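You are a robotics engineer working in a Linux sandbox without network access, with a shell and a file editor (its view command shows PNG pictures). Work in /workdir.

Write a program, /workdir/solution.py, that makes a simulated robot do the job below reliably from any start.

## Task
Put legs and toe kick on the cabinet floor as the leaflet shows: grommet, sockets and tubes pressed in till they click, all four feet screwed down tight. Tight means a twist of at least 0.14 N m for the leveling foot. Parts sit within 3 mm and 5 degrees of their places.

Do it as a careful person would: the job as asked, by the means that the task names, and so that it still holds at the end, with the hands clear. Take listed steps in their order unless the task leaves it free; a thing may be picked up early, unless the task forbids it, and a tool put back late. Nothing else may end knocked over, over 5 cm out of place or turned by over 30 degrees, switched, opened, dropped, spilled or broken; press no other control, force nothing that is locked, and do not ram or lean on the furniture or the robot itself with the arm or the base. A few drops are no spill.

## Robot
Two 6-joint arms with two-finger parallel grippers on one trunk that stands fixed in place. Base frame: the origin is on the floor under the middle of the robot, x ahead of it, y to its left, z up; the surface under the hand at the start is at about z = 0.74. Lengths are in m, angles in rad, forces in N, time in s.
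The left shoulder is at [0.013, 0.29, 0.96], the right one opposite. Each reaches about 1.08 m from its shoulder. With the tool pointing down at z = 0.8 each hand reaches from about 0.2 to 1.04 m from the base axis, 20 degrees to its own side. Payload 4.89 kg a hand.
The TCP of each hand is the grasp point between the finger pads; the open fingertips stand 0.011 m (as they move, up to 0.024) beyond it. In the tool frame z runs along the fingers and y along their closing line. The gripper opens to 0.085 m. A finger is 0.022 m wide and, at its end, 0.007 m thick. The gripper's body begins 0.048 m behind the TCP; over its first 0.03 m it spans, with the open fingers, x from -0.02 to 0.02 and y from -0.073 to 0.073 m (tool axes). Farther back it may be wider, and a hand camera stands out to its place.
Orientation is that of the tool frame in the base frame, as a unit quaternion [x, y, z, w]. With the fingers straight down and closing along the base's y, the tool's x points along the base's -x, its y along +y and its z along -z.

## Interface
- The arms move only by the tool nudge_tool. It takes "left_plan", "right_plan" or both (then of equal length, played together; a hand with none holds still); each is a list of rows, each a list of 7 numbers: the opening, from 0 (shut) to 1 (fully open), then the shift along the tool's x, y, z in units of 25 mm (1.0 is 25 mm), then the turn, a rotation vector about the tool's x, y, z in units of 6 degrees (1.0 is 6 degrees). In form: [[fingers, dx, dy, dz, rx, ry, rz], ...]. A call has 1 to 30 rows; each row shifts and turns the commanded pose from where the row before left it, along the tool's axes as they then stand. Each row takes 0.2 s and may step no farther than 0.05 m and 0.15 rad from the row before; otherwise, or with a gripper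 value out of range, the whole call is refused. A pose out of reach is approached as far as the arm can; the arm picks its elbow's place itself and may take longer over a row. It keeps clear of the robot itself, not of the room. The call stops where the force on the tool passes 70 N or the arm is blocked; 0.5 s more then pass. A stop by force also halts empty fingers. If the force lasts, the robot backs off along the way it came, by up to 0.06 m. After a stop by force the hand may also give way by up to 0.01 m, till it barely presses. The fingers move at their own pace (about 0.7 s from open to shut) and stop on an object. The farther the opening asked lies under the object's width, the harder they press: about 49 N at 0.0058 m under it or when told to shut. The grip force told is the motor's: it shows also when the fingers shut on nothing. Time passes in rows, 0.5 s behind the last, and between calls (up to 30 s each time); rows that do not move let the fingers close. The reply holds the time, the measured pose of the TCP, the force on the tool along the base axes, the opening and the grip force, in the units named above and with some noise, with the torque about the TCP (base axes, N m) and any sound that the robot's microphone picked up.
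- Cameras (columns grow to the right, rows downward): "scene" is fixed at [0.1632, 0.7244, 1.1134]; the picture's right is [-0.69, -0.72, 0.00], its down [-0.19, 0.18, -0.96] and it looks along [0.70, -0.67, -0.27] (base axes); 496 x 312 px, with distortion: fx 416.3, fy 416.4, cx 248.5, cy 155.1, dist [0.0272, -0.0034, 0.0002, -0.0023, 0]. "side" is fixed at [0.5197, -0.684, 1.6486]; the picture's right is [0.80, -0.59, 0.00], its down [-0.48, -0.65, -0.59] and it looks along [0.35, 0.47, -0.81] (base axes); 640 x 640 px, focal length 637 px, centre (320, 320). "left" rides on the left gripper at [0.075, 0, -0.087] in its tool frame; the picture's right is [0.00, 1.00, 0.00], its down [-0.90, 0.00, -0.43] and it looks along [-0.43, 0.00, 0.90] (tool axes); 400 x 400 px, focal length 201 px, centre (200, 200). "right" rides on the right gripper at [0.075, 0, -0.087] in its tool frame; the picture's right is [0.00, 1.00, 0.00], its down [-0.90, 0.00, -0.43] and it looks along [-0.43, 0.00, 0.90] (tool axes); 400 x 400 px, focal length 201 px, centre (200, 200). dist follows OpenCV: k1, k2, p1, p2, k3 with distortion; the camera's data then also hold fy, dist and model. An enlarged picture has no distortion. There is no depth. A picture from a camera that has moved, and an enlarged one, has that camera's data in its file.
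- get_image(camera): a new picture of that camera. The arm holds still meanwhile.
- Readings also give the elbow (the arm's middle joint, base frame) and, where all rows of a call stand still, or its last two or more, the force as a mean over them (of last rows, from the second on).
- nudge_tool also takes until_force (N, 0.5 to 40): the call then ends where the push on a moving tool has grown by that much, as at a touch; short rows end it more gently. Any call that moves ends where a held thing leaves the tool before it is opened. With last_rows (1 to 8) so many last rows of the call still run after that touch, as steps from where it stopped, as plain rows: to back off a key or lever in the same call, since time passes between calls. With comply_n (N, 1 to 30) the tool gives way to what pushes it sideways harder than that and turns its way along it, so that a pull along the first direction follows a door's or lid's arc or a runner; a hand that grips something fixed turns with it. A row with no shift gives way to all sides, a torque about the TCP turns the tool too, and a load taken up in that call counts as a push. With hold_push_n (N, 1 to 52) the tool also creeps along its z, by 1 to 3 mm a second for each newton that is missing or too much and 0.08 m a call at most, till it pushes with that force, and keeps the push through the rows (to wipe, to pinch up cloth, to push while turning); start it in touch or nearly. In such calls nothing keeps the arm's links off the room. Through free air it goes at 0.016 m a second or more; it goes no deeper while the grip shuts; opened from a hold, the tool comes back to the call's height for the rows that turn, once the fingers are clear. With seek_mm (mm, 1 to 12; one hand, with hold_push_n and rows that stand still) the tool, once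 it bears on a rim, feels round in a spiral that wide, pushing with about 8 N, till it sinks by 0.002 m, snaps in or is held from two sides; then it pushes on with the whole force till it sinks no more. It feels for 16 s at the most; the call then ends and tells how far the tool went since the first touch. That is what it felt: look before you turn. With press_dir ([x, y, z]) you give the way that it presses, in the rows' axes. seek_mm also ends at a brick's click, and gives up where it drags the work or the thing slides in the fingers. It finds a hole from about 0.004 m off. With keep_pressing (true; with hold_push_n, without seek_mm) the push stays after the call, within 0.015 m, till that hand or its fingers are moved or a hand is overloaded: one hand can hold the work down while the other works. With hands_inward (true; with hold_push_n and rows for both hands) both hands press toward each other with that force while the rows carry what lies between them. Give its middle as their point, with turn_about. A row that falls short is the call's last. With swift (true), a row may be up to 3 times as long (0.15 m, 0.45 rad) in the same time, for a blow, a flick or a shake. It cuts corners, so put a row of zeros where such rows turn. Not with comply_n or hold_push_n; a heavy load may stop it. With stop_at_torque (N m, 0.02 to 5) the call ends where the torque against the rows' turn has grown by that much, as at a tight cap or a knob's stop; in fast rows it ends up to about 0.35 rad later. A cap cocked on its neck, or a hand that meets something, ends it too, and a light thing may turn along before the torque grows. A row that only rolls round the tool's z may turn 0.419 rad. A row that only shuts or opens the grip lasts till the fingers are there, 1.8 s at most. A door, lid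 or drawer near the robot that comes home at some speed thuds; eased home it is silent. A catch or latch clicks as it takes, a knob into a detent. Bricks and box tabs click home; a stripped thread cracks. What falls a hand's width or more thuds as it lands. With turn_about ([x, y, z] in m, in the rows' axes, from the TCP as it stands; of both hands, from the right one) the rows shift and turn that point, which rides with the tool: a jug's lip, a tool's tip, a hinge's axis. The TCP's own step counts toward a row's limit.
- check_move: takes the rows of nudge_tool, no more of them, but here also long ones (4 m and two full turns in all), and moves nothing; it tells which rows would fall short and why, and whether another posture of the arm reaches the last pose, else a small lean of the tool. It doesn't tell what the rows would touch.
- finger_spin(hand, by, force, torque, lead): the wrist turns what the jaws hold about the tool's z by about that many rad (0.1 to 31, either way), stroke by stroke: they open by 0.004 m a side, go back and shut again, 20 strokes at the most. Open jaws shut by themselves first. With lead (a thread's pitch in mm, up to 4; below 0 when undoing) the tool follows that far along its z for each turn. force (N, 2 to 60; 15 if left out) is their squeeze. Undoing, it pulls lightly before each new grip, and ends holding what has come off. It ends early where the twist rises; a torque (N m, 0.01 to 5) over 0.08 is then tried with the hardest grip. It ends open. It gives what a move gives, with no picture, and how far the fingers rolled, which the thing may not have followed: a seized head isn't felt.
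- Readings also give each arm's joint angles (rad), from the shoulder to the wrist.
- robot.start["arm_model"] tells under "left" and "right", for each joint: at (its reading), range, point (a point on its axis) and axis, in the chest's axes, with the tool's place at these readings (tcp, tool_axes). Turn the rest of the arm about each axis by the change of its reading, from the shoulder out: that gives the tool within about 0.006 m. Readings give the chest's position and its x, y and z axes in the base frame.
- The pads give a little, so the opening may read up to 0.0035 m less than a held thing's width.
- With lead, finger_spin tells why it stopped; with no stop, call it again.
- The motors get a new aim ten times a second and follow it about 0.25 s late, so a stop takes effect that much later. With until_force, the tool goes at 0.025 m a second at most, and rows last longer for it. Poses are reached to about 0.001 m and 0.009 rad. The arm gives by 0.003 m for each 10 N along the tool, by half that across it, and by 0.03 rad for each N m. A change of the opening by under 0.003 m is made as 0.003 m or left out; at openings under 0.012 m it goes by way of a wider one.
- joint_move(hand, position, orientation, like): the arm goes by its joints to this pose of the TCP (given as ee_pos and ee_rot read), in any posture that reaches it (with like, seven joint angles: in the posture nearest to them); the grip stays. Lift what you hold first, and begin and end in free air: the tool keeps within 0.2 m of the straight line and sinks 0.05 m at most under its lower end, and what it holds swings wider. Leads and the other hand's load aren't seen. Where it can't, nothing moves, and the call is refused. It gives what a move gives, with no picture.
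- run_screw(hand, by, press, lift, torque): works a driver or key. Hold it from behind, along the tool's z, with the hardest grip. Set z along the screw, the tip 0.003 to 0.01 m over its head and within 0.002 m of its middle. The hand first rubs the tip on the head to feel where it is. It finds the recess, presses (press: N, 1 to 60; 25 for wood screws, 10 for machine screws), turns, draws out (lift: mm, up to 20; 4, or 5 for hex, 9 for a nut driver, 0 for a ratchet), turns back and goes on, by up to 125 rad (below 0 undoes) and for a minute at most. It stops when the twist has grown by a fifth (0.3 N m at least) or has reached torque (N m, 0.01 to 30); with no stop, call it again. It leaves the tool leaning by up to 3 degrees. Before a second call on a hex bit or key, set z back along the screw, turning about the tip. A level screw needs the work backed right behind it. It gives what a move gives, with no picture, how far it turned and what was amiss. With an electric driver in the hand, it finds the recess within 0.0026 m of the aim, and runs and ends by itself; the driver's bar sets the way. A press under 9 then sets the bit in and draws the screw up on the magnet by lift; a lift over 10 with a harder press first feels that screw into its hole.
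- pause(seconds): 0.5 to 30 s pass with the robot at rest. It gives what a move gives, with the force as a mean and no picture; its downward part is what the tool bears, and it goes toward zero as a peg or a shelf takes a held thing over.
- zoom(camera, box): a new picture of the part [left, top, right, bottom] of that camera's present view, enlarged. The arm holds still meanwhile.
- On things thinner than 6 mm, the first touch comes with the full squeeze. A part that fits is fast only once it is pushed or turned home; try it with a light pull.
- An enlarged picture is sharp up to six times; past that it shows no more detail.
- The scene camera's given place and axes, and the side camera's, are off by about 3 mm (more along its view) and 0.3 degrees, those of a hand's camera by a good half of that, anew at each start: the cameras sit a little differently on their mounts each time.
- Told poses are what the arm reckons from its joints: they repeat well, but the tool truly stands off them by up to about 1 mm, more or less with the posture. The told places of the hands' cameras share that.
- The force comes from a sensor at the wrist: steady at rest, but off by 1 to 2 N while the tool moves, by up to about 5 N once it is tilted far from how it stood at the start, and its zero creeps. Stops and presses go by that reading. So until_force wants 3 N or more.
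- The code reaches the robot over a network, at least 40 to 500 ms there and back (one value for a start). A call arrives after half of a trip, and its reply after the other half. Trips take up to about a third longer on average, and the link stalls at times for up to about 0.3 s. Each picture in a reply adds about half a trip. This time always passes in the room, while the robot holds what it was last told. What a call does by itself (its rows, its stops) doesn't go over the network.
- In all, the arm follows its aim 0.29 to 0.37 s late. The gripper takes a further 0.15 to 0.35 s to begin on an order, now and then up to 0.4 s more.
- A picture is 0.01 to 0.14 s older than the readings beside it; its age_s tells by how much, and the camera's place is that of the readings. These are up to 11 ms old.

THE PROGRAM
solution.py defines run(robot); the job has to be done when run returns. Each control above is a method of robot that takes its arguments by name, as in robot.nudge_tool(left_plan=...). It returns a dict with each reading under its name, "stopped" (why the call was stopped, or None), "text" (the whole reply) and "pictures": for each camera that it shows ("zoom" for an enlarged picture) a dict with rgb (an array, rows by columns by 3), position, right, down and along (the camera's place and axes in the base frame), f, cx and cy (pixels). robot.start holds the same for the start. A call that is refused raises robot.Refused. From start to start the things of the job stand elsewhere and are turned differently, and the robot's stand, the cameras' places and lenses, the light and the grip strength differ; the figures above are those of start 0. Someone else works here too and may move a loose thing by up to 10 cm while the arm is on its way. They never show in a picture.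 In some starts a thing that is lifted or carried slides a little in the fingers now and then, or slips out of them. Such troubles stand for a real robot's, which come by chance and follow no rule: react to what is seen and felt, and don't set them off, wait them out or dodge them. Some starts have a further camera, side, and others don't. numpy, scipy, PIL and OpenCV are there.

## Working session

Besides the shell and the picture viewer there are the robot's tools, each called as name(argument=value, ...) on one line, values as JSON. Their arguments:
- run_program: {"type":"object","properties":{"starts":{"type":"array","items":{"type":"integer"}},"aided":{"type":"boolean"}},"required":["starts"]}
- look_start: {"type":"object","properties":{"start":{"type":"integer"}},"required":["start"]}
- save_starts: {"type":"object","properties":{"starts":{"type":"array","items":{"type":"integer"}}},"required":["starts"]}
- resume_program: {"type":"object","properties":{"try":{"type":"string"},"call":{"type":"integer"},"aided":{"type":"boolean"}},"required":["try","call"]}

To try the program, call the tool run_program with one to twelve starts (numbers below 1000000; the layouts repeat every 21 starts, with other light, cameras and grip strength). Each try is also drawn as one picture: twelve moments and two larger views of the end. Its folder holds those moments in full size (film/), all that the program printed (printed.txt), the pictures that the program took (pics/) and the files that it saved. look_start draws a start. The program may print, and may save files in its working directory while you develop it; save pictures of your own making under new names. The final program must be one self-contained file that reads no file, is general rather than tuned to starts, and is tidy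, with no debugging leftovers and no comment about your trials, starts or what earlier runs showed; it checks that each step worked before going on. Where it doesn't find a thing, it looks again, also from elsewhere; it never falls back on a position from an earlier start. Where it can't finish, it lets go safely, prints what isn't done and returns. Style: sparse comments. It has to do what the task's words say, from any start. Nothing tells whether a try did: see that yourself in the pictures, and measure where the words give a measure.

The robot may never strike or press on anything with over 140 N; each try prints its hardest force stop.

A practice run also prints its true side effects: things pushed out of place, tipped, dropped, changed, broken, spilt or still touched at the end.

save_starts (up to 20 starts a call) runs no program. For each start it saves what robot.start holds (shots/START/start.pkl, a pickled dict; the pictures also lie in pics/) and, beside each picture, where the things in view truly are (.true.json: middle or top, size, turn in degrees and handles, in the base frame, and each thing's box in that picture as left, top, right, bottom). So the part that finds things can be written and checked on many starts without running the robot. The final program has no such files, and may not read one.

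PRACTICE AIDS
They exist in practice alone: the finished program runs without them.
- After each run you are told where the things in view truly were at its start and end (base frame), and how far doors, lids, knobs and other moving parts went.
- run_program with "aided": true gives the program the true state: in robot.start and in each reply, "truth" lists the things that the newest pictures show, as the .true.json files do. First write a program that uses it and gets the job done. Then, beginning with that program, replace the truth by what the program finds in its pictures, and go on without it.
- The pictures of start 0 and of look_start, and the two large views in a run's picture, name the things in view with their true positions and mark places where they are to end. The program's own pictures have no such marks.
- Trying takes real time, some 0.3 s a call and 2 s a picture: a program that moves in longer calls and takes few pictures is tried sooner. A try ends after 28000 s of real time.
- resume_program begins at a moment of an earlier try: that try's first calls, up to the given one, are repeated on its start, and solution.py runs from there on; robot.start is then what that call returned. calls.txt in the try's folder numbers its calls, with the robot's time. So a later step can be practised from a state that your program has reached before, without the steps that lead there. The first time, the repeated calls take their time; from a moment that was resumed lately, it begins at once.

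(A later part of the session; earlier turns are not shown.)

```bash
cd /workdir && sed -n 291,540p src/h_job.py
```

```text
        arm.trim(above, (1, 1, 0))
        for force in (5, 7, 9):
            arm.feel(shifted(arm.aim, Z * (put[2, 3] - 0.002 - force * GIVE - arm.aim[2, 3])), force)
            if arm.tool[2, 3] - put[2, 3] < 0.006:
                break
            arm.follow(between(arm.aim, shifted(arm.aim, -Z * force * GIVE), 0.002))
            aside = (arm.force - base) * [1, 1, 0]
            arm.follow([shifted(arm.aim, 0.001 * unit(aside) * ramp(norm(aside), 0.7, 2))])
            arm.unload(base)
        return arm.tool[2, 3] - put[2, 3] < 0.7 * entry, base

    def grip_anew(self, arm, put, base):
        """Loosens the grip on a part that has stuck on its way in, so that it rights itself and drops."""
        arm.unload(base)
        arm.jaws(arm.load.grasp.width + 0.006)
        arm.rest()
        arm.feel(shifted(put, 0.002 * Z), 5)
        arm.jaws(0)
        arm.rest()

    def insert(self, move):
        """Puts the held part in its seat. It may have slid along the pads, so a miss is felt for there first."""
        arm, thing, shape = move.arm, move.thing, move.thing.shape
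        self.travel(arm, shifted(move.put, Z * (shape.entry + 0.025)))
        across, arm.clicked = move.put[:3, 1], False
        for along_pads, across_pads in ((0, 0), (3, 0), (-3, 0), (6, 0), (-6, 0), (0, 3), (0, -3)):
            put = shifted(move.put, (along_pads * cross(across, Z) + across_pads * across) / 1000)
            entered, base = self.lower_in(arm, put, shape.entry)
            if entered or not arm.lift(shifted(put, Z * (shape.entry + 0.012)), base):
                break
        else:
            arm.straight(shifted(move.put, Z * (shape.entry + 0.025)))
            raise Trouble(f"the {shape.name} would not go into its seat")
        if shape in PRESS_OPENINGS:
            if arm.tool[2, 3] - put[2, 3] > 0.004:
                self.grip_anew(arm, put, base)
            arm.press(base, 56, put[2, 3] - 0.006)
        arm.unload(base)
        thing.T, thing.fitted = move.goal, arm.clicked or shape not in PRESS_OPENINGS
        arm.let_go(move.grasp.opening)
        if not thing.fitted:
            self.press_home(move)

    def press_home(self, move):
        """Presses a part that stands in its seat with the fingertips on its rim, until it clicks."""
        arm, shape, R = move.arm, move.thing.shape, move.put[:3, :3]
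        arm.withdraw(backed(arm.aim, 0.025))
        arm.opening = PRESS_OPENINGS[shape]
        lowest_edge = Z * fingertip(arm.opening) - X * 0.011 * np.clip(R[2, 0] / 0.1, -1, 1)
        tool = pose(carry(move.goal, Z * shape.height) - R @ lowest_edge, R)
        self.move_to(arm, shifted(tool, 0.025 * Z))
        arm.rest()
        base = arm.force
        arm.feel(shifted(tool, -0.003 * Z), 5)
        arm.press(base, 60, tool[2, 3] - 0.004)
        arm.unload(base)
        move.thing.fitted = arm.clicked
        arm.withdraw(shifted(tool, 0.03 * Z))
        if not arm.clicked:
            raise Trouble(f"the {shape.name} did not click")

    def make(self, move):
        """Carries a move out. A part that can't be left at its goal is put back."""
        try:
            self.pick_up(move)
            if move.final:
                self.insert(move)
            else:
                self.put_down(move, move.put, move.goal)
        except Trouble:
            if move.arm.load:
                self.back_off()
                self.put_down(move, move.pick, move.thing.T)
            raise

    def dislodge(self, things):
        """Pushes a part that can't be gripped where it lies a little way into the open. Tells whether there was one."""
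        for thing in things:
            if thing.shape is not KICK and (plan := self.bench.shove(thing)):
                arm, start, end = plan
                arm.opening = 0.0
                self.travel(arm, backed(start))
                if arm.feel(start, 6):
                    arm.feel(end, 8)
                self.bench.forget(thing)
                arm.withdraw(backed(arm.aim))
                self.search(self.wanted, arm.aim[:3, 3])
                return True
        return False

    def screw(self, foot):
        """Turns a foot down its thread, stroke by stroke, until it is tight."""
        plan = self.bench.stroke(foot)
        if plan is None:
            raise Trouble("no arm can turn the foot")
        arm, grasp, start, stroke = plan
        centre = foot.T[:3, 3]

        def at(angle, wound):
            sunk = THREAD_PITCH * min(THREAD_TURNS, wound / (2 * np.pi))
            return shifted(turned_about(start, centre, -Z * angle), -Z * sunk)

        def swung():
            return (0.5 - rotvec(arm.tool[:3, :3] @ start[:3, :3].T)[2]) % (2 * np.pi) - 0.5

        def comes_tight(base):
            for _ in range(12):
                arm.rest()
                if arm.twist(centre) - base > TIGHT:
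                    return True
                arm.follow([turned_about(arm.aim, centre, -Z * 0.01)])
            return False

        arm.opening, tight, turned = grasp.opening, False, 0.0
        self.travel(arm, backed(start, 0.03))
        if not arm.feel(start, 7):
            raise Trouble("the hand met something on its way to the foot")
        while turned < 2 * np.pi * (THREAD_TURNS + 2):
            arm.jaws(FOOT.width - 0.0055)
            arm.rest()
            if arm.width < FOOT.width - 0.004:
                break
            base, angles = arm.twist(centre), [0.0]
            while angles[-1] < stroke:
                near_end = turned + angles[-1] > 2 * np.pi * (THREAD_TURNS - 0.4)
                angles.append(min(stroke, angles[-1] + (0.025 if near_end else 0.12)))
            tight = not arm.follow([at(a, turned + a) for a in angles[1:]], stop_at_torque=0.2) and comes_tight(base)
            turned += max(swung(), 0.2)
            if tight:
                break
            arm.jaws(grasp.opening)
            arm.glide([at(a, turned) for a in np.linspace(swung(), 0, 2 + int(abs(swung()) / 0.14))])
        arm.let_go(grasp.opening)
        if not tight:
            raise Trouble("the foot did not come tight")
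        return turned / (2 * np.pi)

    def secure(self, thing):
        """Finishes a part that is on its seat. One that turns out not to be there counts as loose again."""
        if thing.shape is FOOT:
            try:
                if self.screw(thing) < THREAD_TURNS - 0.5 and norm(next(self.offsets([thing])) - SCREWED_DOWN) > 0.003:
                    raise Trouble("the foot came tight before it was down")
            except Trouble:
                self.back_off()
                offset = next(self.offsets([thing]))
                thing.fitted = norm(offset[:2]) < IN_PLACE and offset[2] < IN_PLACE
                raise
            thing.T = shifted(thing.T, SCREWED_DOWN)
        elif thing.shape is KICK and norm(next(self.offsets([thing]))) > IN_PLACE:
            thing.fitted = False
            raise Trouble("the toe kick is not in its place")

    def next_move(self, shape, goal):
        """Plans a move. Where there is none, takes a fresh look at the parts, then makes room for them."""
        bench = self.bench
        self.search([shape] * self.wanted.count(shape))
        if move := bench.plan(shape, goal):
            return move
        stuck = bench.in_the_way(shape, goal) or bench.loose(shape)
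        for thing in bench.loose(*ROUNDS):
            if any(norm(thing.middle - other.middle) < 0.12 for other in stuck):
                self.examine(thing)
        self.search([shape] * self.wanted.count(shape))
        return bench.plan(shape, goal) or bench.clearing(shape, goal)

    def advance(self, move):
        """Takes one step toward making a move: a close look at its part, or the move itself."""
        thing = move.thing
        try:
            if thing.trust == EXAMINED:
                pick = self.confirm(move)
                if pick is None:
                    thing.failed.append(move)
                else:
                    self.make(move._replace(pick=pick))
            elif thing.shape is KICK:
                self.find_toe_kick(self.views(thing.middle), 3)
            else:
                self.examine(thing)
        except Lost as lost:
            print(f"Looking again: {lost}.")
            self.bench.forget(thing)
            if thing.shape is not KICK and norm((move.arm.aim - move.put)[:2, 3]) < 0.02:
                self.bench.things.append(Thing(Guess(CERTAIN, thing.shape, move.goal), GLIMPSED))
            move.arm.rest(2)
            self.back_off()
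            self.search(self.wanted, move.arm.aim[:3, 3])

    def fit_part(self, shape, hole):
        goal, move, troubles = self.bench.seat(shape, hole), None, 0
        for _ in range(30):
            try:
                if not (move and move.thing.fitted):
                    move = self.next_move(shape, goal)
                    if move:
                        self.advance(move)
                    elif not self.dislodge(self.bench.in_the_way(shape, goal) or self.bench.loose(shape)):
                        break
                if move and move.thing.fitted:
                    self.secure(move.thing)
                    return
            except Trouble as trouble:
                troubles += 1
                if troubles == 8 or any(arm.load for arm in self.arms):
                    raise
                print(f"Trying again: {trouble}.")
                self.back_off()
                if move:
                    move.thing.failed.append(move)
                    move.thing.trust = min(move.thing.trust, SEEN)
        raise Trouble(f"no {shape.name} could be brought to its place")

    def work(self):
        self.survey()
        self.search(self.wanted)
        self.bench.known_ground += [thing.middle for thing in self.bench.things if thing.trust > GLIMPSED]
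        while self.to_do:
            self.fit_part(*self.to_do[0])
            self.to_do.pop(0)
        on_top = [thing for thing in self.bench.things if thing.fitted and thing.shape in (KICK, FOOT)]
        for thing, offset in zip(on_top, self.offsets(on_top)):
            if norm(offset) > IN_PLACE:
                print(f"Not done: a {thing.shape.name} is not seen in its place.")

    def stand_down(self):
        """Sets down whatever a hand still holds, and takes both hands clear."""
        for arm in self.arms:
            if arm.load:
                with contextlib.suppress(Trouble):
                    opening = arm.load.grasp.opening
                    arm.feel(shifted(arm.aim, Z * (TABLE - arm.aim[2, 3])), 4)
                    arm.let_go(opening)
        for arm in sorted(self.arms, key=lambda arm: -gap(arm.aim, arm.home)[0]):
            with contextlib.suppress(Trouble):
                self.park(arm)


def run(robot):
    job = Job(robot)
    try:
        job.work()
    except Trouble as trouble:
        print(f"Stopped: {trouble}.")
    job.stand_down()
    for shape, hole in job.to_do:
        print(f"Not done: the {shape.name}{HOLE_NAMES[hole]}.")
```

```bash
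cd /workdir && cat src/b_shapes.py | head -130; cat devwrap.py
```

```text
# ---------------------------------------------------------------- the parts and the hand

def circle(centre, radius, count=48):
    a = np.linspace(0, 2 * np.pi, count, endpoint=False)
    out = np.column_stack([np.cos(a), np.sin(a), 0 * a])
    return centre + radius * out, np.cross(Z, out)


def line(a, b, spacing=0.003):
    points = np.linspace(a, b, max(4, int(norm(b - a) / spacing)))[1:-1]
    return points, np.tile(unit(b - a), (len(points), 1))


def corners(*spans):
    return np.stack(np.meshgrid(*spans, indexing="ij"), axis=-1).reshape(-1, len(spans)).astype(float)


def block(centre, half, radius=0.0):
    """A box whose upright edges are grown outward by radius."""
    return pose(centre), np.array(half, float), radius


def placed(frame, blocks):
    return [(frame @ T, half, radius) for T, half, radius in blocks]


class Round:
    """A turned part. Its frame has z up as it is fitted; its measures are given in mm and degrees.

    profile and rims are (radius, height) points, drums (radius, bottom, top) and rests the tilts it can lie at.
    It is gripped where it has its width, at the height grip_at, with no finger below lowest and a lean up to
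    steepest. Fitted, its bottom is seat above the panel, having gone entry deep into what takes it.
    """

    def __init__(self, name, tone, rests, profile, rims, drums, width, grip_at, lowest, steepest, seat, entry):
        self.name, self.tone, self.steepest = name, tone, steepest * DEG
        self.rests = [turn(Y * tilt * DEG) for tilt in rests]
        self.profile, self.rims, self.drums = (np.array(sizes) / 1000 for sizes in (profile, rims, drums))
        self.width, self.grip_at, self.lowest = width / 1000, grip_at / 1000, lowest / 1000
        self.seat, self.entry = seat / 1000, entry / 1000
        self.radius, self.height = self.profile.max(axis=0)
        self.middle = Z * self.height / 2
        widest = self.drums[self.drums[:, 0].argmax()]
        self.brim, self.brim_width = widest[1:].mean(), 2 * widest[0]
        self.section = np.zeros((400, 120), np.uint8)
        cv2.fillPoly(self.section, [np.round((self.profile * 4000 + [-0.5, 3.5]) * 16).astype(np.int32)], 1, shift=4)
        self.blocks = [block(Z * (low + high) / 2, Z * (high - low) / 2, r) for r, low, high in self.drums]
        self.hull = np.vstack([circle(Z * h, r, 12)[0] for r, low, high in self.drums
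                               for h in np.linspace(low, high, 2 + int((high - low) / 0.02))])

    def inside(self, p):
        column = np.minimum(np.hypot(p[..., 0], p[..., 1]) * 4000, 119).astype(int)
        return self.section[np.clip(p[..., 2] * 4000 + 4, 0, 399).astype(int), column] > 0

    def edges(self, eye):
        found = [circle(Z * h, r) for r, h in self.rims]
        for (r0, h0), (r1, h1) in zip(self.profile, self.profile[1:]):
            if r0 == r1 and h1 - h0 > 0.008 and norm(eye[:2]) > r0:
                for side in (-1, 1):
                    a = np.arctan2(eye[1], eye[0]) + side * np.arccos(r0 / norm(eye[:2]))
                    foot = r0 * np.array([np.cos(a), np.sin(a), 0])
                    found.append(line(foot + Z * h0, foot + Z * h1, 0.002))
        points, tangents = map(np.vstack, zip(*found))
        return points, tangents, np.full(len(points), self.tone)


class Kick:
    """The toe kick. Its frame lies under the board's middle, with y toward the rings."""
    name, tone = "toe kick", 1
    length, width, height = 0.32, 0.016, 0.075
    rings = np.array([[-0.115, 0.039, 0.0375], [0.115, 0.039, 0.0375]])
    bore, rim, ring_half = 0.0168, 0.0215, 0.006
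    middle, entry = Z * height / 2, 0.061
    rests = [turn(X * roll * DEG) for roll in (0, 180, 90)]
    vertices = corners((-length / 2, length / 2), (-width / 2, width / 2), (0, height))
    hull = np.vstack([corners(np.linspace(-0.16, 0.16, 17), (-0.008, 0.008), (0, 0.035, 0.075)),
                      circle(rings[0], rim, 12)[0], circle(rings[1], rim, 12)[0]])
    blocks = [block(middle, vertices[-1] - middle),
              block(rings[0], Z * ring_half, rim), block(rings[1], Z * ring_half, rim)]

    def inside(self, p):
        x, y, z = np.moveaxis(np.abs(p - self.middle), -1, 0)
        r = np.hypot(x - self.rings[1, 0], p[..., 1] - self.rings[1, 1])
        board = (x < self.length / 2) & (y < self.width / 2) & (z < self.height / 2)
        stem = (np.abs(x - self.rings[1, 0]) < 0.009) & (p[..., 1] > 0) & (y < self.rings[1, 1])
        return board | ((r > self.bore) & ((r < self.rim) | stem) & (z < self.ring_half))

    def edges(self, eye):
        board = [line(a, b, 0.008 if a[0] != b[0] else 0.004)
                 for a, b in itertools.combinations(self.vertices, 2) if np.count_nonzero(a - b) == 1]
        rings = [circle(p + Z * h, r, 36) for p in self.rings for r in (self.bore, self.rim)
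                 for h in (-self.ring_half, self.ring_half)]
        points, tangents = map(np.vstack, zip(*board, *rings))
        return points, tangents, np.where(points[:, 1] > self.width, -1, 1)


class Hole:
    tone, middle = -1, np.zeros(3)

    def __init__(self, radius):
        self.radius = radius

    def inside(self, p):
        return (np.hypot(p[..., 0], p[..., 1]) < self.radius) & (np.abs(p[..., 2]) < 0.0015)

    def edges(self, eye):
        return *circle(np.zeros(3), self.radius), np.full(48, self.tone)


GROMMET = Round("grommet", tone=1, rests=(0, 180, 90),
                profile=[(15.7, 0), (18, 0), (19.6, 2), (19.6, 12), (25, 12), (25, 22), (17.7, 22), (15.7, 20)],
                rims=[(15.7, 0), (18, 0), (19.6, 2), (25, 12), (25, 22), (15.7, 20)],
                drums=[(19.6, 0, 12), (25, 12, 22)],
                width=50, grip_at=19, lowest=13.5, steepest=15, seat=-12, entry=12)
SOCKET = Round("socket", tone=-1, rests=(0, 180, 105),
               profile=[(0, 12), (11.5, 12), (11.5, 0), (15, 0), (17.1, 2.2), (17.1, 12), (27, 12), (27, 17), (21, 17),
                        (21, 39), (17.3, 39), (15.3, 37), (15.3, 17), (0, 17)],
               rims=[(11.5, 0), (17.1, 2.2), (27, 12), (27, 17), (21, 39), (15.3, 37)],
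               drums=[(17.1, 0, 12), (27, 12, 17), (21, 17, 39)],
               width=42, grip_at=32, lowest=19, steepest=45, seat=-12, entry=12)
TUBE = Round("tube", tone=0, rests=(90, 0, 180),
             profile=[(11, 0), (14, 0), (15, 1.5), (15, 57), (13, 61), (13, 86), (12, 88), (10, 88)],
             rims=[(11, 0), (14.5, 0.5), (15, 57), (12.5, 87.5), (10, 88)],
             drums=[(15, 0, 58), (13, 58, 88)],
             width=30, grip_at=44, lowest=28, steepest=55, seat=5, entry=22)
FOOT = Round("foot", tone=-1, rests=(0, 180, 76),
             profile=[(14, 2), (16, 0), (20, 0), (20, 24), (26, 24), (26, 36), (0, 36), (0, 24), (14, 24)],
             rims=[(14, 2), (20, 0), (26, 24), (26, 36)],

# ======== development wrapper ========
import pickle, traceback, time
np.set_printoptions(precision=4, suppress=True, linewidth=200)
DEV = dict(log=[], f=None, job=None, depth=0, t=0)
NAMES = {'pipe grommet': GROMMET, 'leg socket': SOCKET, 'leg tube': TUBE, 'leveling foot': FOOT, 'toe kick board': KICK}
def dlog(*a):
    DEV['f'].write(f"[{DEV['t']:6.1f} #{DEV['n']}] " + '  ' * DEV['depth'] + ' '.join(str(x) for x in a) + '\n'); DEV['f'].flush()
def mm(v): return (np.asarray(v) * 1000).round(1)
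class Spy:
    def __init__(s, r): s.r = r; s.start = r.start; s.Refused = r.Refused; DEV['n'] = 0
    def __getattr__(s, name):
        def call(**k):
            cut = False
            if name == 'nudge_tool' and DEV.get('drop') and 'until_force' not in k:
                key = 'left_plan' if 'left_plan' in k else 'right_plan'; rows = k[key]
                if DEV['drop'][0] < len(rows):
                    j = max(0, DEV['drop'][0]); rows = [list(r) for r in rows[:j + 2]]
                    for row in rows[j:]: row[0] = DEV['drop'][1]
                    k[key] = (rows[:27] + [[DEV['drop'][1], 0, 0, 0, 0, 0, 0]] * 2 + [[0] * 7]); DEV['drop'] = None; cut = True; dlog('FORCED DROP')
                else: DEV['drop'][0] -= len(rows)
            r = getattr(s.r, name)(**k); DEV['n'] += 1
            if cut: r['stopped'] = 'forced drop'
            DEV['t'] = r.get('time_s', DEV['t'])
            if r.get('truth'): DEV['truth'] = r['truth']
            if name == 'nudge_tool':
                h = 'left' if 'left_plan' in k else 'right'; rows = k[h + '_plan']
                extra = {x: y for x, y in k.items() if not x.endswith('_plan')}
                dlog('.', h[0], len(rows), f"o={rows[0][0]*85:.0f}", extra or '', r[h + '_ee_pos'], 'F', r[h + '_contact_force'], 'M', r[h + '_moment'], 'w', r[h + '_gripper_width'], r[h + '_grasp_force'], ('HEARD ' + str(r['heard'])) if 'heard' in r else '', (r['stopped'] or '')[:110])
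            elif 'heard' in r: dlog('HEARD', r['heard'])
            if DEV.get('deaf'): r.pop('heard', None)
            if name == 'zoom': DEV['pic'] = r['pictures']['zoom']
            return r
        return call
def true_near(shape, p):
    T = [t for t in DEV.get('truth') or [] if t['name'] in NAMES]
    if not T: return ''
    t = min(T, key=lambda t: norm(np.array(t['centre']) - p) + 0.03 * (NAMES[t['name']] is not shape))
    return f"TRUE {'' if NAMES[t['name']] is shape else 'OTHER ' + t['name']} d={mm(np.array(t['centre']) - p)} yaw={t['yaw']} tilt={t['tilt']}"
def centre_of(shape, T): return carry(T, [0, 0.026, 0.0375] if shape is KICK else shape.middle)
def show(t): return f"{t.shape.name} {t.middle.round(4)} est {np.arccos(np.clip(t.T[2,2],-1,1))/DEG:.0f} m{t.merit:.2f} tr{t.trust} {true_near(t.shape, centre_of(t.shape, t.T))}"
def trace(cls, name, before=None, after=None):
    f = getattr(cls, name)
    def g(self, *a, **k):
        dlog(name.upper(), before(self, *a) if before else ''); DEV['depth'] += 1
        try: r = f(self, *a, **k)
        except Exception as e:
            dlog('!!', type(e).__name__, e); raise
        finally: DEV['depth'] -= 1
        if after: dlog('=', name, after(self, r, *a))
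        return r
    setattr(cls, name, g)
def show_things(job): return '\n' + '\n'.join(f"      {show(t)}" for t in job.bench.things if not t.fitted)
def show_move(m): return 'None' if m is None else f"{m.arm.side} {m.thing.shape.name} at {m.thing.middle.round(3)} tr{m.thing.trust} cost {m.cost:.1f} lean {lean_of(m.pick)/DEG:.0f}>{lean_of(m.put)/DEG:.0f} open {m.grasp.opening} gc {m.grasp.cost} to {m.goal[:3,3].round(4)} final={m.final}"
_look = Arm.look
def look(self):
    v = _look(self); dlog('LOOK', len(DEV['log'])); B = DEV['job'].bench
    p = dict(DEV['pic']); p['rgb'] = cv2.imencode('.png', p['rgb'])[1]
    DEV['log'].append(dict(cam=self.side, pic=p, read={k: x for k, x in self.reading.items() if k not in ('pictures', 'text', 'truth')}, truth=DEV.get('truth'), C=self.correction, n=DEV['n'],
                           load=None, panel=B and B.panel, fix=B and (list(B.fixtures), list(B.screens), list(B.known_ground)),
                           things=[(t.shape.name, t.T, t.fitted) for t in B.things] if B else []))
    return v
Arm.look = look
trace(Job, 'survey', after=lambda j, r: f"panel {j.bench.panel[:3,3]} leaflet {j.bench.fixtures[0][0][:3,3]}" + show_things(j))
trace(Bench, 'plan', after=lambda b, m, *a: show_move(m))
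trace(Bench, 'clearing', after=lambda b, m, *a: show_move(m))
trace(Job, 'confirm', after=lambda j, r, m: f"{'ok' if r is not None else 'REPLAN'} {show(m.thing)}")
_examine = Job.examine
def examine(self, t):
    _examine(self, t)
    if t.trust == EXAMINED and (t.shape.name, len(self.to_do), 'm') not in DEV['dropped'] and DEV['rng'].random() < DROP.get('move', 0):
        DEV['dropped'].add((t.shape.name, len(self.to_do), 'm'))
        T = shifted(t.T, turn(Z * DEV['rng'].uniform(0, 6.3)) @ X * DEV['rng'].uniform(0.015, 0.08))
        if self.bench.solids(TABLE, t).distances(carry(T, t.shape.hull)).min() > 0.01: t.T = T; dlog('FAKE MOVE')
Job.examine = examine
trace(Job, 'examine', before=lambda j, t: show(t), after=lambda j, r, t: show(t))
trace(Job, 'screw', after=lambda j, r, f: f'{r:.2f}')
_offsets = Job.offsets
def offsets(self, things):
    r = list(_offsets(self, things)); dlog('OFFSETS', *[f"{mm(o)} {true_near(t.shape, centre_of(t.shape, t.T))};" for o, t in zip(r, things)]); return iter(r)
Job.offsets = offsets
_search = Job.search
def search(self, wanted, near=None):
    n = len(DEV['log']); _search(self, wanted, near)
    if len(DEV['log']) > n: dlog('= search', len(DEV['log']) - n, 'looks', show_things(self))
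Job.search = search
trace(Job, 'lower_in', before=lambda j, a, put, e: f"put {put[:3,3].round(4)}", after=lambda j, r, a, put, e: f"{r[0]} off {mm(a.tool[:3,3]-put[:3,3])}")
_insert = Job.insert
def insert(self, move):
    if DEV['rng'].random() < DROP.get('tilt', 0):
        a = DEV['rng'].choice([-1, 1]) * DEV['rng'].uniform(3, 7); dlog(f'FAKE TILT {a:.0f}')
        put = turned_about(move.put, move.put[:3, 3], move.put[:3, 1] * a * DEG)
        if move.arm.kin.solve(shifted(put, Z * (move.thing.shape.entry + 0.025))) is not None and move.arm.kin.solve(put) is not None: move = move._replace(put=put)
    DEV['deaf'] = move.thing.shape in PRESS_OPENINGS and DEV['rng'].random() < DROP.get('deaf', 0)
    if DEV['deaf']: dlog('FAKE DEAF')
    DEV['inserting'] = True
    try: return _insert(self, move)
    finally: DEV['deaf'] = DEV['inserting'] = False
Job.insert = insert
_lower_in = Job.lower_in
def lower_in(self, arm, put, entry):
    key = (len(self.to_do), 'late')
    if key not in DEV['dropped'] and DEV['rng2'].random() < DROP.get('late', 0):
        DEV['dropped'].add(key); dlog('FAKE LATE')
        arm.straight(shifted(put, Z * (entry + DEV['rng2'].uniform(-0.002, 0.02)) + np.r_[DEV['rng2'].normal(0, 0.002, 2), 0] * DEV['rng2'].choice([0, 0, 1, 5])), 0.008)
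        DEV['drop'] = [0, (arm.load.grasp.width + 0.006) / 0.085]; arm.follow([arm.aim] * 2)
    DEV['dropped'].add(key)
    return _lower_in(self, arm, put, entry)
Job.lower_in = lower_in
_press = Arm.press
def press(self, base, most, deepest):
    if self.load and DEV['rng'].random() < DROP.get('weak', 0): most = 8; dlog('FAKE WEAK')
    return _press(self, base, most, deepest)
Arm.press = press
trace(Job, 'insert', after=lambda j, r, m: f"clicked={m.arm.clicked}")
for n in ('pick_up', 'put_down', 'back_off', 'press_home', 'stand_down', 'grip_anew'): trace(Job, n)
trace(Job, 'find_toe_kick', after=lambda j, r, *a: show(r))
_straight = Arm.straight
def straight(self, goal, step=0.02):
    if self.load and step == 0.01 and not DEV.get('inserting'):
        name = self.load.thing.shape.name; key = (name, len(DEV['job'].to_do))
        if key not in DEV['dropped'] and DEV['rng'].random() < DROP.get(name, 0):
            DEV['drop'] = [int(DEV['rng'].integers(3, 22)), (self.load.grasp.width + 0.006) / 0.085]
        DEV['dropped'].add(key)
    return _straight(self, goal, step)
Arm.straight = straight
_let_go = Arm.let_go
def let_go(self, o): DEV['drop'] = None; _let_go(self, o)
Arm.let_go = let_go
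_fit_part = Job.fit_part
def fit_part(self, shape, hole):
    if len(self.to_do) <= STOP_AT: raise SystemError('stop')
    bad = DEV.setdefault('bad', [])
    if shape is not SOCKET and (hole in bad and hole or shape is KICK and (3 in bad or 4 in bad)): dlog('SKIP', shape.name, hole); return
    try: _fit_part(self, shape, hole); dlog('DONE', shape.name, hole)
    except Trouble as e:
        dlog('FAILED', shape.name, hole, e); print('FAILED', shape.name, hole, e)
        if not DROP or any(a.load for a in self.arms): raise
        bad.append(hole)
Job.fit_part = fit_part
_next_move = Job.next_move
def next_move(self, shape, goal):
    m = _next_move(self, shape, goal); key = (len(self.to_do), 's')
    if key not in DEV['dropped'] and shape is not KICK and DEV['rng2'].random() < DROP.get('shove', 0): m = None; dlog('FAKE SHOVE')
    DEV['dropped'].add(key)
    return m
Job.next_move = next_move
trace(Job, 'dislodge', after=lambda j, r, s: r)
_init = Job.__init__
def init(self, robot): DEV['job'] = self; _init(self, robot)
Job.__init__ = init
_run = run
def run(robot):
    DEV['f'] = open('trace.txt', 'w'); DEV['dropped'] = set(); DEV['rng2'] = np.random.default_rng(int(robot.start['pictures']['scene']['rgb'].sum()) + 1); DEV['rng'] = np.random.default_rng(int(robot.start['pictures']['scene']['rgb'].sum()))
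    try: _run(Spy(robot))
    except Exception as e:
        dlog(traceback.format_exc()); print('CRASH', repr(e))
    print('left to do', len(DEV['job'].to_do), 'time', DEV['t'], 'cpu', round(time.process_time()))
    pickle.dump(dict(log=DEV['log'], model=robot.start['arm_model'], chest=robot.start['chest position']), open('log.pkl', 'wb'))
```

```bash
cd /workdir && cat dv.py; cat t16.py; cat t18.py; ls runs | tail -15; ls runs/* | tail -20 | head -30
```

```text
import glob,pickle,json
src=''.join(open(f).read() for f in sorted(glob.glob('/workdir/src/*.py')))
exec(compile(src,'solution','exec'))
np.set_printoptions(precision=4,suppress=True,linewidth=170)
def draw(view,items,k=2,gain=1.0,mask=True):
    im=np.clip(255*(view.rgb/255)**gain,0,255).astype(np.uint8)[:,:,::-1]
    im=cv2.resize(im,None,fx=k,fy=k,interpolation=cv2.INTER_CUBIC)
    if mask:
        cs,_=cv2.findContours(cv2.resize((view.free>0.5).astype(np.uint8),None,fx=k,fy=k,interpolation=cv2.INTER_NEAREST),cv2.RETR_LIST,cv2.CHAIN_APPROX_NONE); cv2.drawContours(im,cs,-1,(255,100,0),1)
    for it in items:
        shape,T=it[:2]
        o=Outline(shape,T,view)
        for p,ou in zip((view.project(o.points[o.seen])+0.5)*k-0.5,o.outer[o.seen]): cv2.circle(im,tuple((p*16).round().astype(int).tolist()),12,(0,0,255) if ou else (0,255,0),-1,cv2.LINE_AA,4)
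        if len(it)>2: cv2.putText(im,it[2],tuple(((view.project(T[:3,3]))*k+[-25,-12*k]).astype(int).tolist()),0,0.45,(255,0,255),1)
    return im
def grid(ims,cols,out='/workdir/view/a.png'):
    ims=list(ims)+[ims[0]*0]*(-len(ims)%cols)
    cv2.imwrite(out,np.vstack([np.hstack(ims[i:i+cols]) for i in range(0,len(ims),cols)]))

def mk(e,C=np.eye(4)): return View(e['pic'],e['read'][e['cam']+'_ee_pos'],e['read'][e['cam']+'_gripper_width'],C)

def load(run):
    d=pickle.load(open(f'/workdir/runs/{run}/log.pkl','rb'))
    if isinstance(d,list): return d
    for e in d['log']:
        if e['pic']['rgb'].ndim<3: e['pic']['rgb']=cv2.imdecode(e['pic']['rgb'],1)
    return d['log']
SH={s.name:s for s in (GROMMET,SOCKET,TUBE,FOOT,KICK)}

def true_pose(t):
    """approximate pose of a round part from a truth entry (axis sign from tilt, heading unknown)"""
    return np.array(t['centre'])
def bench_at(run,i):
    import os
    d=pickle.load(open(f'/workdir/runs/{run}/log.pkl','rb')); L=load(run); e=L[i]
    s0=pickle.load(open('/workdir/shots/3/start.pkl','rb')); s0['arm_model']=d['model']; s0['chest position']=d['chest']
    class R: start=s0
    arms=[Arm(R,'left'),Arm(R,'right')]
    for a in arms: a.aim=a.home
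    B=Bench(e['panel'],arms)
    if 'fix' in e: B.fixtures,B.screens,B.known_ground=e['fix']
    else:
        f=f'/workdir/runs/{run}/lf.pkl'
        if not os.path.exists(f):
            C={x['cam']:x['C'] for x in L}
            pickle.dump(find_leaflet([mk(x,C[x['cam']]) for x in L[:18]],e['panel']),open(f,'wb'))
        B.add_leaflet(pickle.load(open(f,'rb')))
        first=next(x for x in L if any(n=='tube' for n,T,f in x['things']))
        B.fixtures.append((next(T for n,T,f in first['things'] if n=='toe kick')@pose(Z*0.006),(0.09,0.03,0.014),0))
        B.known_ground+=[T[:3,3] for n,T,f in first['things']]
    if len(B.fixtures)==2: K=B.fixtures[1][0]@pose(-0.006*Z); B.fixtures=B.fixtures[:1]; B.add_rest(K)
    for n,T,f in e['things']:
        t=Thing(Guess(2,SH[n],T),SEEN); t.fitted=f; B.things.append(t)
    return B
from dv import *
import sys,time
run,i,name,hole=sys.argv[1],int(sys.argv[2]),sys.argv[3].replace('_',' '),int(sys.argv[4])
B=bench_at(run,i); sh=SH[name]
for t in B.things:
    if not t.fitted: print(t.shape.name,t.middle,'tilt',round(np.arccos(np.clip(t.T[2,2],-1,1))/DEG),'axis',t.T[:3,2].round(2))
print('panel',B.panel[:3,3],'leaflet',B.fixtures[0][0][:3,3],'rest',B.fixtures[1][0][:3,3])
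for t in B.loose(sh):
    picks=B.options(t,t.T,False,True)
    for arm in B.arms:
        ok=[(k,g) for k,g in enumerate(grasps(sh,False)) if picks(arm,k)]
        print(arm.side,sorted({(round(lean_of(g.tool)/DEG),g.cost,g.width) for k,g in ok}))
t0=time.time(); m=B.plan(sh,B.seat(sh,hole)); print('plan',m and (m.arm.side,round(m.cost,1),round(lean_of(m.pick)/DEG),round(lean_of(m.put)/DEG),m.goal[:3,3],m.final,m.grasp.cost),round(time.time()-t0,1))
from dv import *
import sys,collections
def why(B,t,final=False):
    solids=B.solids(B.ground(t.middle),t); sh=t.shape
    for arm in B.arms:
        rows=[]
        for g in grasps(sh,final)[1::2]:
            spins=[0] if sh is KICK else range(0,360,10) if upright(t.T) else [0,7,14,-7,-14,180,187,194,173,166]
            c=collections.Counter(); best=-9
            for s in spins:
                tool=t.T@pose(Z*0,turn(Z*s*DEG))@g.tool
                if lean_of(tool)>66*DEG: continue
                if arm.kin.solve(tool) is None: c['reach']+=1; continue
                if arm.kin.solve(shifted(tool,Z*HOVER)) is None: c['hover']+=1; continue
                b=arm.balls(tool,g.opening)
                if lowest_point(*b)<solids.floor: c['floor']+=1; continue
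                if arm.meets_other(*b): c['other']+=1; continue
                rs=[solids.room(arm,T,g.opening) for T in (tool,backed(tool,0.02),backed(tool),shifted(tool,Z*0.02),shifted(tool,Z*HOVER))]
                c[f'room{np.argmin(rs)}']+=1; best=max(best,min(rs))
            if c: rows.append(f"{lean_of(g.tool)/DEG:.0f}/{g.cost:.1f}:"+','.join(f'{k}{v}' for k,v in c.items())+(f'[{best*1000:.0f}]' if best>-9 else ''))
        print(arm.side,' '.join(rows)[:1500])
if __name__=='__main__':
    B=bench_at(sys.argv[1],int(sys.argv[2]))
    for t in B.loose(SH[sys.argv[3].replace('_',' ')]): print(t.T[:3].round(3)); why(B,t)
016_start109
016_start110
016_start111
017_start10
017_start106
017_start109
017_start112
017_start113
017_start114
017_start115
017_start116
017_start117
017_start118
017_start119
017_start120

runs/017_start119:
calls.txt
film
film.png
log.pkl
pics
printed.txt
solution.py
trace.txt

runs/017_start120:
calls.txt
film
film.png
log.pkl
pics
printed.txt
solution.py
trace.txt
```

```bash
cd /workdir && sed -n 130,180p src/b_shapes.py; for s in 113 109 120; do python3 sm.py 017 $s | cut -c330-1200; done; grep -v '^\[[^]]*\] *\. ' runs/017_start120/trace.txt | grep -v LOOK | tail -42 | cut -c1-220
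```

```text
             rims=[(14, 2), (20, 0), (26, 24), (26, 36)],
             drums=[(20, 0, 24), (27, 24, 36)],
             width=54, grip_at=30, lowest=12, steepest=50, seat=81, entry=12)
KICK = Kick()
ROUNDS = GROMMET, SOCKET, TUBE, FOOT
PRESS_OPENINGS = {GROMMET: 0.035, SOCKET: 0.031, TUBE: 0.015}  # put the fingertips on the part's top rim

KICK_REST = [block(-0.004 * Z, (0.09, 0.03, 0.004)),
             *[block(post, (0.012, 0.007, 0.01)) for post in corners((-0.07, 0.07), (-0.0165, 0.0165), [0.01])]]
JIG = [block(corner, (0.036, 0.036, 0.008)) for corner in corners((-0.117, 0.097), (-0.147, 0.147), [-0.01])]
PANEL_THICKNESS = 0.018
PANEL_MIDDLE, PANEL_HALF = np.array([-0.01, 0, -0.009]), np.array([0.12, 0.16, 0.009])
LEAFLET_HALF, LEAFLET_LEAN = np.array([0.004, 0.21, 0.15]), 29 * DEG
THREAD_PITCH, THREAD_TURNS = 0.003, 3
HOLES = np.array([[0, 0, 0], [0.065, 0.115, 0], [0.065, -0.115, 0], [-0.065, 0.115, 0], [-0.065, -0.115, 0]])
HOLE_SHAPES = [Hole(0.020)] + [Hole(0.0175)] * 4
CAMERA_MOUNT = pose([0.075, 0, -0.087], np.column_stack([Y, unit(-0.9026 * X - 0.4305 * Z),
                                                          unit(0.9026 * Z - 0.4305 * X)]))


def fingertip(opening):
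    """How far the fingertips stand beyond the TCP."""
    return np.sqrt(0.0571 ** 2 - (opening / 2 - 0.0049) ** 2) - 0.032


def hand_blocks(opening):
    """Convex pieces that cover the gripper as its camera sees it."""
    y, tip = opening / 2, fingertip(opening)
    finger = corners((-0.012, 0.012), (y - 0.0005, y + 0.015), (tip - 0.04, tip + 0.001))
    links = np.vstack([corners((-0.02, 0.02), (y + 0.001, y + 0.03), [tip - 0.04]),
                       corners((-0.02, 0.02), (0.006, 0.075), [-0.07])])
    palm = corners((-0.02, 0.022), (-0.03, 0.03), (-0.085, -0.048))
    return [finger, links, finger * [1, -1, 1], links * [1, -1, 1], palm]


@functools.cache
def hand_balls(opening):
    """The hand as balls, for keeping it clear of things."""
    y, tip = opening / 2, fingertip(opening)
    pad = corners((-0.008, 0, 0.008), (y + 0.002, y + 0.005), tip - np.array([0.003, 0.012, 0.024]), [0.003])
    finger = corners([0], [y + 0.006], tip - np.array([0.018, 0.03]), [0.011])
    links = [[0, y + 0.016, tip - 0.052, 0.022], [0, y / 2 + 0.033, -0.066, 0.024], [0, 0.02, -0.07, 0.024]]
    side = np.vstack([pad, finger, links])
    body = [[0, 0, -z, 0.043] for z in (0.1, 0.13, 0.165, 0.2)] + [[0, 0, -0.28, 0.047]]
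    fittings = [[0.08, 0, -0.096, 0.024], [0.055, 0, -0.112, 0.012], [-0.043, 0, -0.108, 0.028]]
    balls = np.vstack([side, side * [1, -1, 1, 1], body, fittings])
    return balls[:, :3], balls[:, 3]
earNone shoveF FAILED-K (late) <#560 drop foot> [0] (t-4) s3.0 F1 s3.0 F2 (late) x x x x x <#884 the foot did not come tight> ph x <#1077 the foot did not come tight> [180] ph ph relay <#1199 no clear way for the right arm> relay FAILED-F3
ng on its way to the foot> WRONG#1310 ph ph ph ph WRONG#1410 re ph ph ph relay [180] [0] s3.0 F3 relay (late) <#1664 drop foot> ph MISS#1713 ph ph MISS#1780 noplan MISS#1855 ph ph noplan clearNone shoveF FAILED-F4
F1 (late) <#691 drop foot> ph [180] s3.0 F2 (late) <#820 drop foot> [180] relay s3.0 F3 re relay <#978 no clear way for the left arm> relay FAILED-F4
      foot [ 0.9453 -0.2773  0.758 ] est 180 m1.63 tr2 TRUE  d=[-0.3 -0.7  0. ] yaw=31.0 tilt=180
      foot [0.817  0.1475 0.7754] est 180 m1.47 tr2 TRUE  d=[-0.  -0.5  0.6] yaw=19.0 tilt=180
[1826.7 #833] PLAN 
[1826.7 #833] = plan right foot at [ 0.945 -0.277  0.758] tr2 cost 5.9 lean 45>45 open 0.06 gc 1 to [ 0.7428 -0.292   0.7604] final=False
[1826.7 #833] CONFIRM 
[1867.5 #838] = confirm ok foot [ 0.9453 -0.2777  0.758 ] est 180 m1.66 tr2 TRUE  d=[-0.3 -0.3  0. ] yaw=31.0 tilt=180
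[1867.5 #838] PICK_UP 
[1880.2 #845] PUT_DOWN 
[1892.0 #850] PLAN 
[1892.0 #850] = plan right foot at [ 0.76  -0.292  0.765] tr1 cost 1.8 lean 31>45 open 0.074 gc 0.0 to [0.7701 0.1149 0.8384] final=True
[1892.0 #850] EXAMINE foot [ 0.7602 -0.292   0.7647] est 76 m1.66 tr1 TRUE  d=[-6.2  5.  -0.7] yaw=75.0 tilt=75
[1912.4 #860] = examine foot [ 0.7543 -0.2857  0.7647] est 76 m1.23 tr2 TRUE  d=[-0.3 -1.3 -0.7] yaw=75.0 tilt=75
[1912.4 #860] PLAN 
[1912.4 #860] = plan right foot at [ 0.754 -0.286  0.765] tr2 cost 1.3 lean 31>45 open 0.074 gc 0.0 to [0.7701 0.1149 0.8384] final=True
[1912.4 #860] CONFIRM 
[1926.2 #863] = confirm ok foot [ 0.7547 -0.2859  0.7647] est 76 m1.16 tr2 TRUE  d=[-0.7 -1.1 -0.7] yaw=75.0 tilt=75
[1926.2 #863] PICK_UP 
[1937.3 #869] INSERT 
[1943.8 #870]   LOWER_IN put [0.7663 0.1127 0.8728]
[1953.9 #879]   = lower_in True off [-0.3  0.3  1.3]
[1957.3 #881] = insert clicked=False
[1957.3 #881] SCREW 
[2125.3 #956] = screw 3.03
[2125.3 #956] DONE foot 3
[2125.3 #956] PLAN 
[2125.3 #956] = plan left foot at [0.817 0.148 0.775] tr2 cost 6.6 lean 55>45 open 0.06 gc 1 to [0.6215 0.2477 0.7604] final=False
[2125.3 #956] CONFIRM 
[2145.7 #960]   EXAMINE foot [0.817  0.1475 0.7754] est 180 m1.47 tr2 TRUE  d=[4.  4.5 0.6] yaw=22.0 tilt=180
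[2165.4 #969]   = examine foot [0.8212 0.1522 0.7754] est 180 m1.52 tr2 TRUE  d=[-0.2 -0.2  0.6] yaw=22.0 tilt=180
[2165.4 #969] = confirm REPLAN foot [0.8212 0.1522 0.7754] est 180 m1.52 tr2 TRUE  d=[-0.2 -0.2  0.6] yaw=22.0 tilt=180
[2165.4 #969] PLAN 
[2165.4 #969] = plan left foot at [0.821 0.152 0.775] tr2 cost 7.0 lean 45>45 open 0.06 gc 1 to [0.6215 0.2477 0.7604] final=False
[2165.4 #969] CONFIRM 
[2191.1 #972] = confirm ok foot [0.8209 0.1522 0.7754] est 180 m1.24 tr2 TRUE  d=[ 0.1 -0.2  0.6] yaw=22.0 tilt=180
[2191.1 #972] PICK_UP 
[2202.5 #978] PUT_DOWN 
[2202.5 #978]   !! Trouble no clear way for the left arm
[2202.5 #978] BACK_OFF 
[2206.5 #980] PUT_DOWN 
[2206.5 #980]   !! Trouble no clear way for the left arm
[2206.5 #980] FAILED foot 4 no clear way for the left arm
[2206.5 #980] STAND_DOWN 
```

```bash
cd /workdir && for s in 120 113; do awk '/LOOK/{l=$NF} /no clear way/{print l,$0}' runs/017_start$s/trace.txt | head -3; grep -B12 -m1 'no clear way' runs/017_start$s/trace.txt | cut -c1-200; done
```

```text
103 [2202.5 #978]   !! Trouble no clear way for the left arm
103 [2206.5 #980]   !! Trouble no clear way for the left arm
103 [2206.5 #980] FAILED foot 4 no clear way for the left arm
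[2165.4 #969] = plan left foot at [0.821 0.152 0.775] tr2 cost 7.0 lean 45>45 open 0.06 gc 1 to [0.6215 0.2477 0.7604] final=False
[2165.4 #969] CONFIRM 
[2190.0 #970]   . l 30 o=85  [0.8309, 0.2101, 0.8449] F [-1.4, 2.6, -2.2] M [-0.49, -0.12, 0.17] w 0.0851 0.0  
[2191.1 #972]   LOOK 103
[2191.1 #972] = confirm ok foot [0.8209 0.1522 0.7754] est 180 m1.24 tr2 TRUE  d=[ 0.1 -0.2  0.6] yaw=22.0 tilt=180
[2191.1 #972] PICK_UP 
[2192.6 #973]   . l 3 o=60  [0.831, 0.21, 0.8449] F [-1.3, 2.2, -2.2] M [-0.47, -0.11, 0.17] w 0.06 0.1  
[2196.3 #974]   . l 15 o=60 {'until_force': 7} [0.8226, 0.1604, 0.7947] F [-1.3, 3.1, -2.4] M [-0.57, -0.1, 0.18] w 0.06 0.0  
[2198.5 #975]   . l 1 o=0  [0.8226, 0.1605, 0.7949] F [-1.1, 2.6, -2.4] M [-0.54, -0.1, 0.15] w 0.04 41.1  
[2200.8 #977]   . l 3 o=0  [0.8222, 0.1607, 0.8032] F [-0.9, 2.6, -3.5] M [-0.61, -0.05, 0.12] w 0.04 41.3  
[2202.5 #978]   . l 5 o=0  [0.8223, 0.1606, 0.8445] F [-1.5, 2.1, -3.6] M [-0.56, -0.12, 0.17] w 0.04 41.4  
[2202.5 #978] PUT_DOWN 
[2202.5 #978]   !! Trouble no clear way for the left arm
166 [2900.2 #1199]   !! Trouble no clear way for the right arm
166 [2905.3 #1201]   !! Trouble no clear way for the right arm
166 [2905.3 #1201] FAILED foot 3 no clear way for the right arm
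[2881.2 #1189]   . r 30 o=85  [0.8324, -0.0436, 0.9105] F [-1.1, -2.5, 0.9] M [0.0, -0.14, -0.03] w 0.0853 0.1  
[2882.9 #1190]   . r 3 o=85  [0.8315, -0.0438, 0.8439] F [-1.3, -2.3, 1.0] M [0.01, -0.15, -0.07] w 0.0853 0.0  
[2884.3 #1192]   LOOK 166
[2884.3 #1192] = confirm ok foot [0.8319 0.0387 0.776 ] est 180 m1.61 tr2 TRUE  d=[ 0.1 -0.7 -0. ] yaw=80.0 tilt=180
[2884.3 #1192] PICK_UP 
[2886.7 #1193]   . r 3 o=60  [0.8315, -0.0437, 0.844] F [-1.2, -2.3, 1.0] M [0.0, -0.14, -0.07] w 0.0605 0.1  
[2891.3 #1194]   . r 18 o=60 {'until_force': 7} [0.8313, 0.029, 0.7934] F [-1.1, -2.6, 0.9] M [0.04, -0.15, -0.06] w 0.0605 0.0  
[2892.6 #1195]   . r 1 o=60  [0.832, 0.0278, 0.7936] F [-1.0, -2.4, 0.9] M [0.02, -0.14, -0.03] w 0.0605 0.1  
[2895.1 #1196]   . r 1 o=0  [0.8321, 0.0278, 0.7938] F [-1.2, -2.0, 1.3] M [-0.06, -0.14, -0.04] w 0.0395 38.5  
[2898.2 #1198]   . r 3 o=0  [0.8321, 0.0282, 0.8014] F [-1.4, -2.4, 0.0] M [0.09, -0.16, -0.07] w 0.0395 38.6  
[2900.2 #1199]   . r 5 o=0  [0.8316, 0.0289, 0.8438] F [-1.2, -2.5, 0.2] M [0.06, -0.14, -0.07] w 0.0395 38.7  
[2900.2 #1199] PUT_DOWN 
[2900.2 #1199]   !! Trouble no clear way for the right arm
```

```bash
cd /workdir && cat src/a_kin.py
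```

```text
"""Fits the grommet, sockets, tubes, toe kick and feet to the cabinet floor, using the hand cameras."""
import contextlib
import copy
import functools
import itertools
from collections import namedtuple

import cv2
import numpy as np
from scipy import ndimage
from scipy.optimize import least_squares
from scipy.spatial.distance import cdist
from scipy.spatial.transform import Rotation

X, Y, Z = np.eye(3)
DEG = np.pi / 180
TABLE = 0.74
FULL_OPEN = 0.085
GIVE = 0.00055  # m that the arm yields for each N of downward push
SLACK = 0.06  # rad by which a joint may stray past the range that is planned with
TOOL_DOWN = np.diag([-1.0, 1.0, -1.0])


class Trouble(Exception):
    """A step did not work; it may be tried again."""


# ---------------------------------------------------------------- geometry

def norm(v):
    return float(np.linalg.norm(v))


def unit(v):
    return v / np.maximum(np.linalg.norm(v, axis=-1, keepdims=True), 1e-12)


def cross(a, b):
    return np.array([a[1] * b[2] - a[2] * b[1], a[2] * b[0] - a[0] * b[2], a[0] * b[1] - a[1] * b[0]])


def turn(rotvec):
    return cv2.Rodrigues(np.asarray(rotvec, float))[0]


def rotvec(R):
    return Rotation.from_matrix(R).as_rotvec()


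def pose(p, R=None):
    T = np.eye(4)
    T[:3, 3] = p
    if R is not None:
        T[:3, :3] = R
    return T


def poses(places, rotations):
    frames = np.tile(np.eye(4), (len(places), 1, 1))
    frames[:, :3, 3], frames[:, :3, :3] = places, rotations.as_matrix()
    return frames


def inverse(T):
    return pose(-T[:3, :3].T @ T[:3, 3], T[:3, :3].T)


def carry(T, points):
    return np.asarray(points) @ T[:3, :3].T + T[:3, 3]


def carry_each(frames, points):
    return points @ frames[:, :3, :3].transpose(0, 2, 1) + frames[:, None, :3, 3]


def shifted(T, by):
    return pose(T[:3, 3] + by, T[:3, :3])


def turned_about(T, point, by):
    R = turn(by)
    return pose(point + R @ (T[:3, 3] - point), R @ T[:3, :3])


def gap(A, B):
    return norm(A[:3, 3] - B[:3, 3]), norm(rotvec(A[:3, :3].T @ B[:3, :3]))


def aimed(yaw, lean=0.0):
    """Tool axes pointing down, leant toward the heading yaw."""
    return turn(Z * yaw) @ turn(-Y * lean) @ TOOL_DOWN


def standing(p, axis):
    """A frame at p with z along axis and y level."""
    y = cross(Z, axis)
    y = unit(y) if norm(y) > 1e-6 else Y
    return pose(p, np.column_stack([cross(y, axis), y, axis]))


def between(A, B, step=0.04, swing=0.13):
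    shift, angle = gap(A, B)
    n = int(max(1, np.ceil(shift / step), np.ceil(angle / swing)))
    w = rotvec(A[:3, :3].T @ B[:3, :3])
    return [pose(A[:3, 3] + (B[:3, 3] - A[:3, 3]) * k / n, A[:3, :3] @ turn(w * k / n)) for k in range(1, n + 1)]


class Kinematics:
    """Closed-form model of one arm, in its elbow-up, wrist-out posture. The left arm mirrors the right."""

    def __init__(self, model, chest):
        point, axis = np.array(model["point"]), np.array(model["axis"])
        self.mirror = np.array([1, -np.sign(point[0][1]), 1])
        self.base = point[0] + chest
        self.upper = norm(cross(point[3] - point[1], axis[1]))
        self.fore = norm(cross(point[4] - point[3], axis[1]))
        self.offset = abs((point[5] - point[0]) @ axis[1])
        self.wrist = abs((point[6] - point[5]) @ axis[5])
        self.tool = abs((model["tcp"] - point[5]) @ axis[6])
        self.low, self.high = np.delete(model["range"], 2, axis=0).T + [[0.08], [-0.08]]
        self.low[2], self.low[4], self.high[4] = 0.2, 0.4, np.pi - 0.4

    def solve(self, T, slack=0.0):
        x, z = T[:3, 0] * self.mirror, T[:3, 2] * self.mirror
        w = (T[:3, 3] - self.base) * self.mirror - self.tool * z
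        q1 = np.arctan2(w[1], w[0]) - np.arcsin(min(1, self.offset / np.hypot(w[0], w[1])))
        out, side = np.array([np.cos(q1), np.sin(q1), 0]), np.array([-np.sin(q1), np.cos(q1), 0])
        u = unit(cross(z, side))
        r, h = (w - self.wrist * u) @ out, w[2] - self.wrist * u[2]
        bend = (r * r + h * h - self.upper ** 2 - self.fore ** 2) / (2 * self.upper * self.fore)
        if abs(bend) > 1:
            return None
        q3 = np.arccos(bend)
        q2 = np.arctan2(r, h) - np.arctan2(self.fore * np.sin(q3), self.upper + self.fore * bend)
        q = np.array([q1, q2, q3, q2 + q3 + np.arctan2(u[2], u @ out), np.arccos(np.clip(z @ side, -1, 1)),
                      np.arctan2(x @ cross(u, z), -x @ u)])
        return q if np.all((q > self.low - slack) & (q < self.high + slack)) else None

    def within_reach(self, T, leeway=0.3, slack=0.0):
        """The pose, drawn toward the shoulder as far as need be; None if the leeway is not enough."""
        inward = unit((self.base - T[:3, 3]) * [1, 1, 0])
        nearer = (shifted(T, by * inward) for by in np.arange(0, leeway, 0.01))
        return next((U for U in nearer if self.solve(U, slack) is not None), None)

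    def chain(self, q):
        out, side = np.array([np.cos(q[0]), np.sin(q[0]), 0]), np.array([-np.sin(q[0]), np.cos(q[0]), 0])
        elbow = self.upper * (np.sin(q[1]) * out + np.cos(q[1]) * Z)
        first = elbow + self.fore * (np.sin(q[1] + q[2]) * out + np.cos(q[1] + q[2]) * Z)
        pitch = q[3] - q[1] - q[2]
        u = np.cos(pitch) * out + np.sin(pitch) * Z
        second = first + self.offset * side
        z = np.cos(q[4]) * side + np.sin(q[4]) * cross(side, u)
        x = np.sin(q[5]) * cross(u, z) - np.cos(q[5]) * u
        joints = np.array([elbow, first, second, second + self.wrist * u]) * self.mirror + self.base
        return joints, x * self.mirror, z * self.mirror

    def forward(self, q):
        joints, x, z = self.chain(q)
        return pose(joints[3] + self.tool * z, np.column_stack([x, cross(z, x), z]))

    def sweep(self, *stops):
        """A dense path of poses through the stops, straight in the joints between them."""
        joints = [self.solve(T, SLACK) for T in stops]
        return [self.forward(q) for a, b in zip(joints, joints[1:])
                for q in np.linspace(a, b, 2 + int(norm(b - a) / 0.018))]

    def balls(self, q):
        elbow, first, second, third = self.chain(q)[0]
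        fore = first + np.linspace(0.1, 1, 8)[:, None] * (elbow - first)
        across = first + np.linspace(-0.25, 1, 5)[:, None] * (second - first)
        along = second + np.array([[-0.15], [0.4], [1.0]]) * (third - second)
        return np.vstack([fore, across, along]), np.r_[np.full(6, 0.045), 0.06, 0.065, np.full(8, 0.047)]
```

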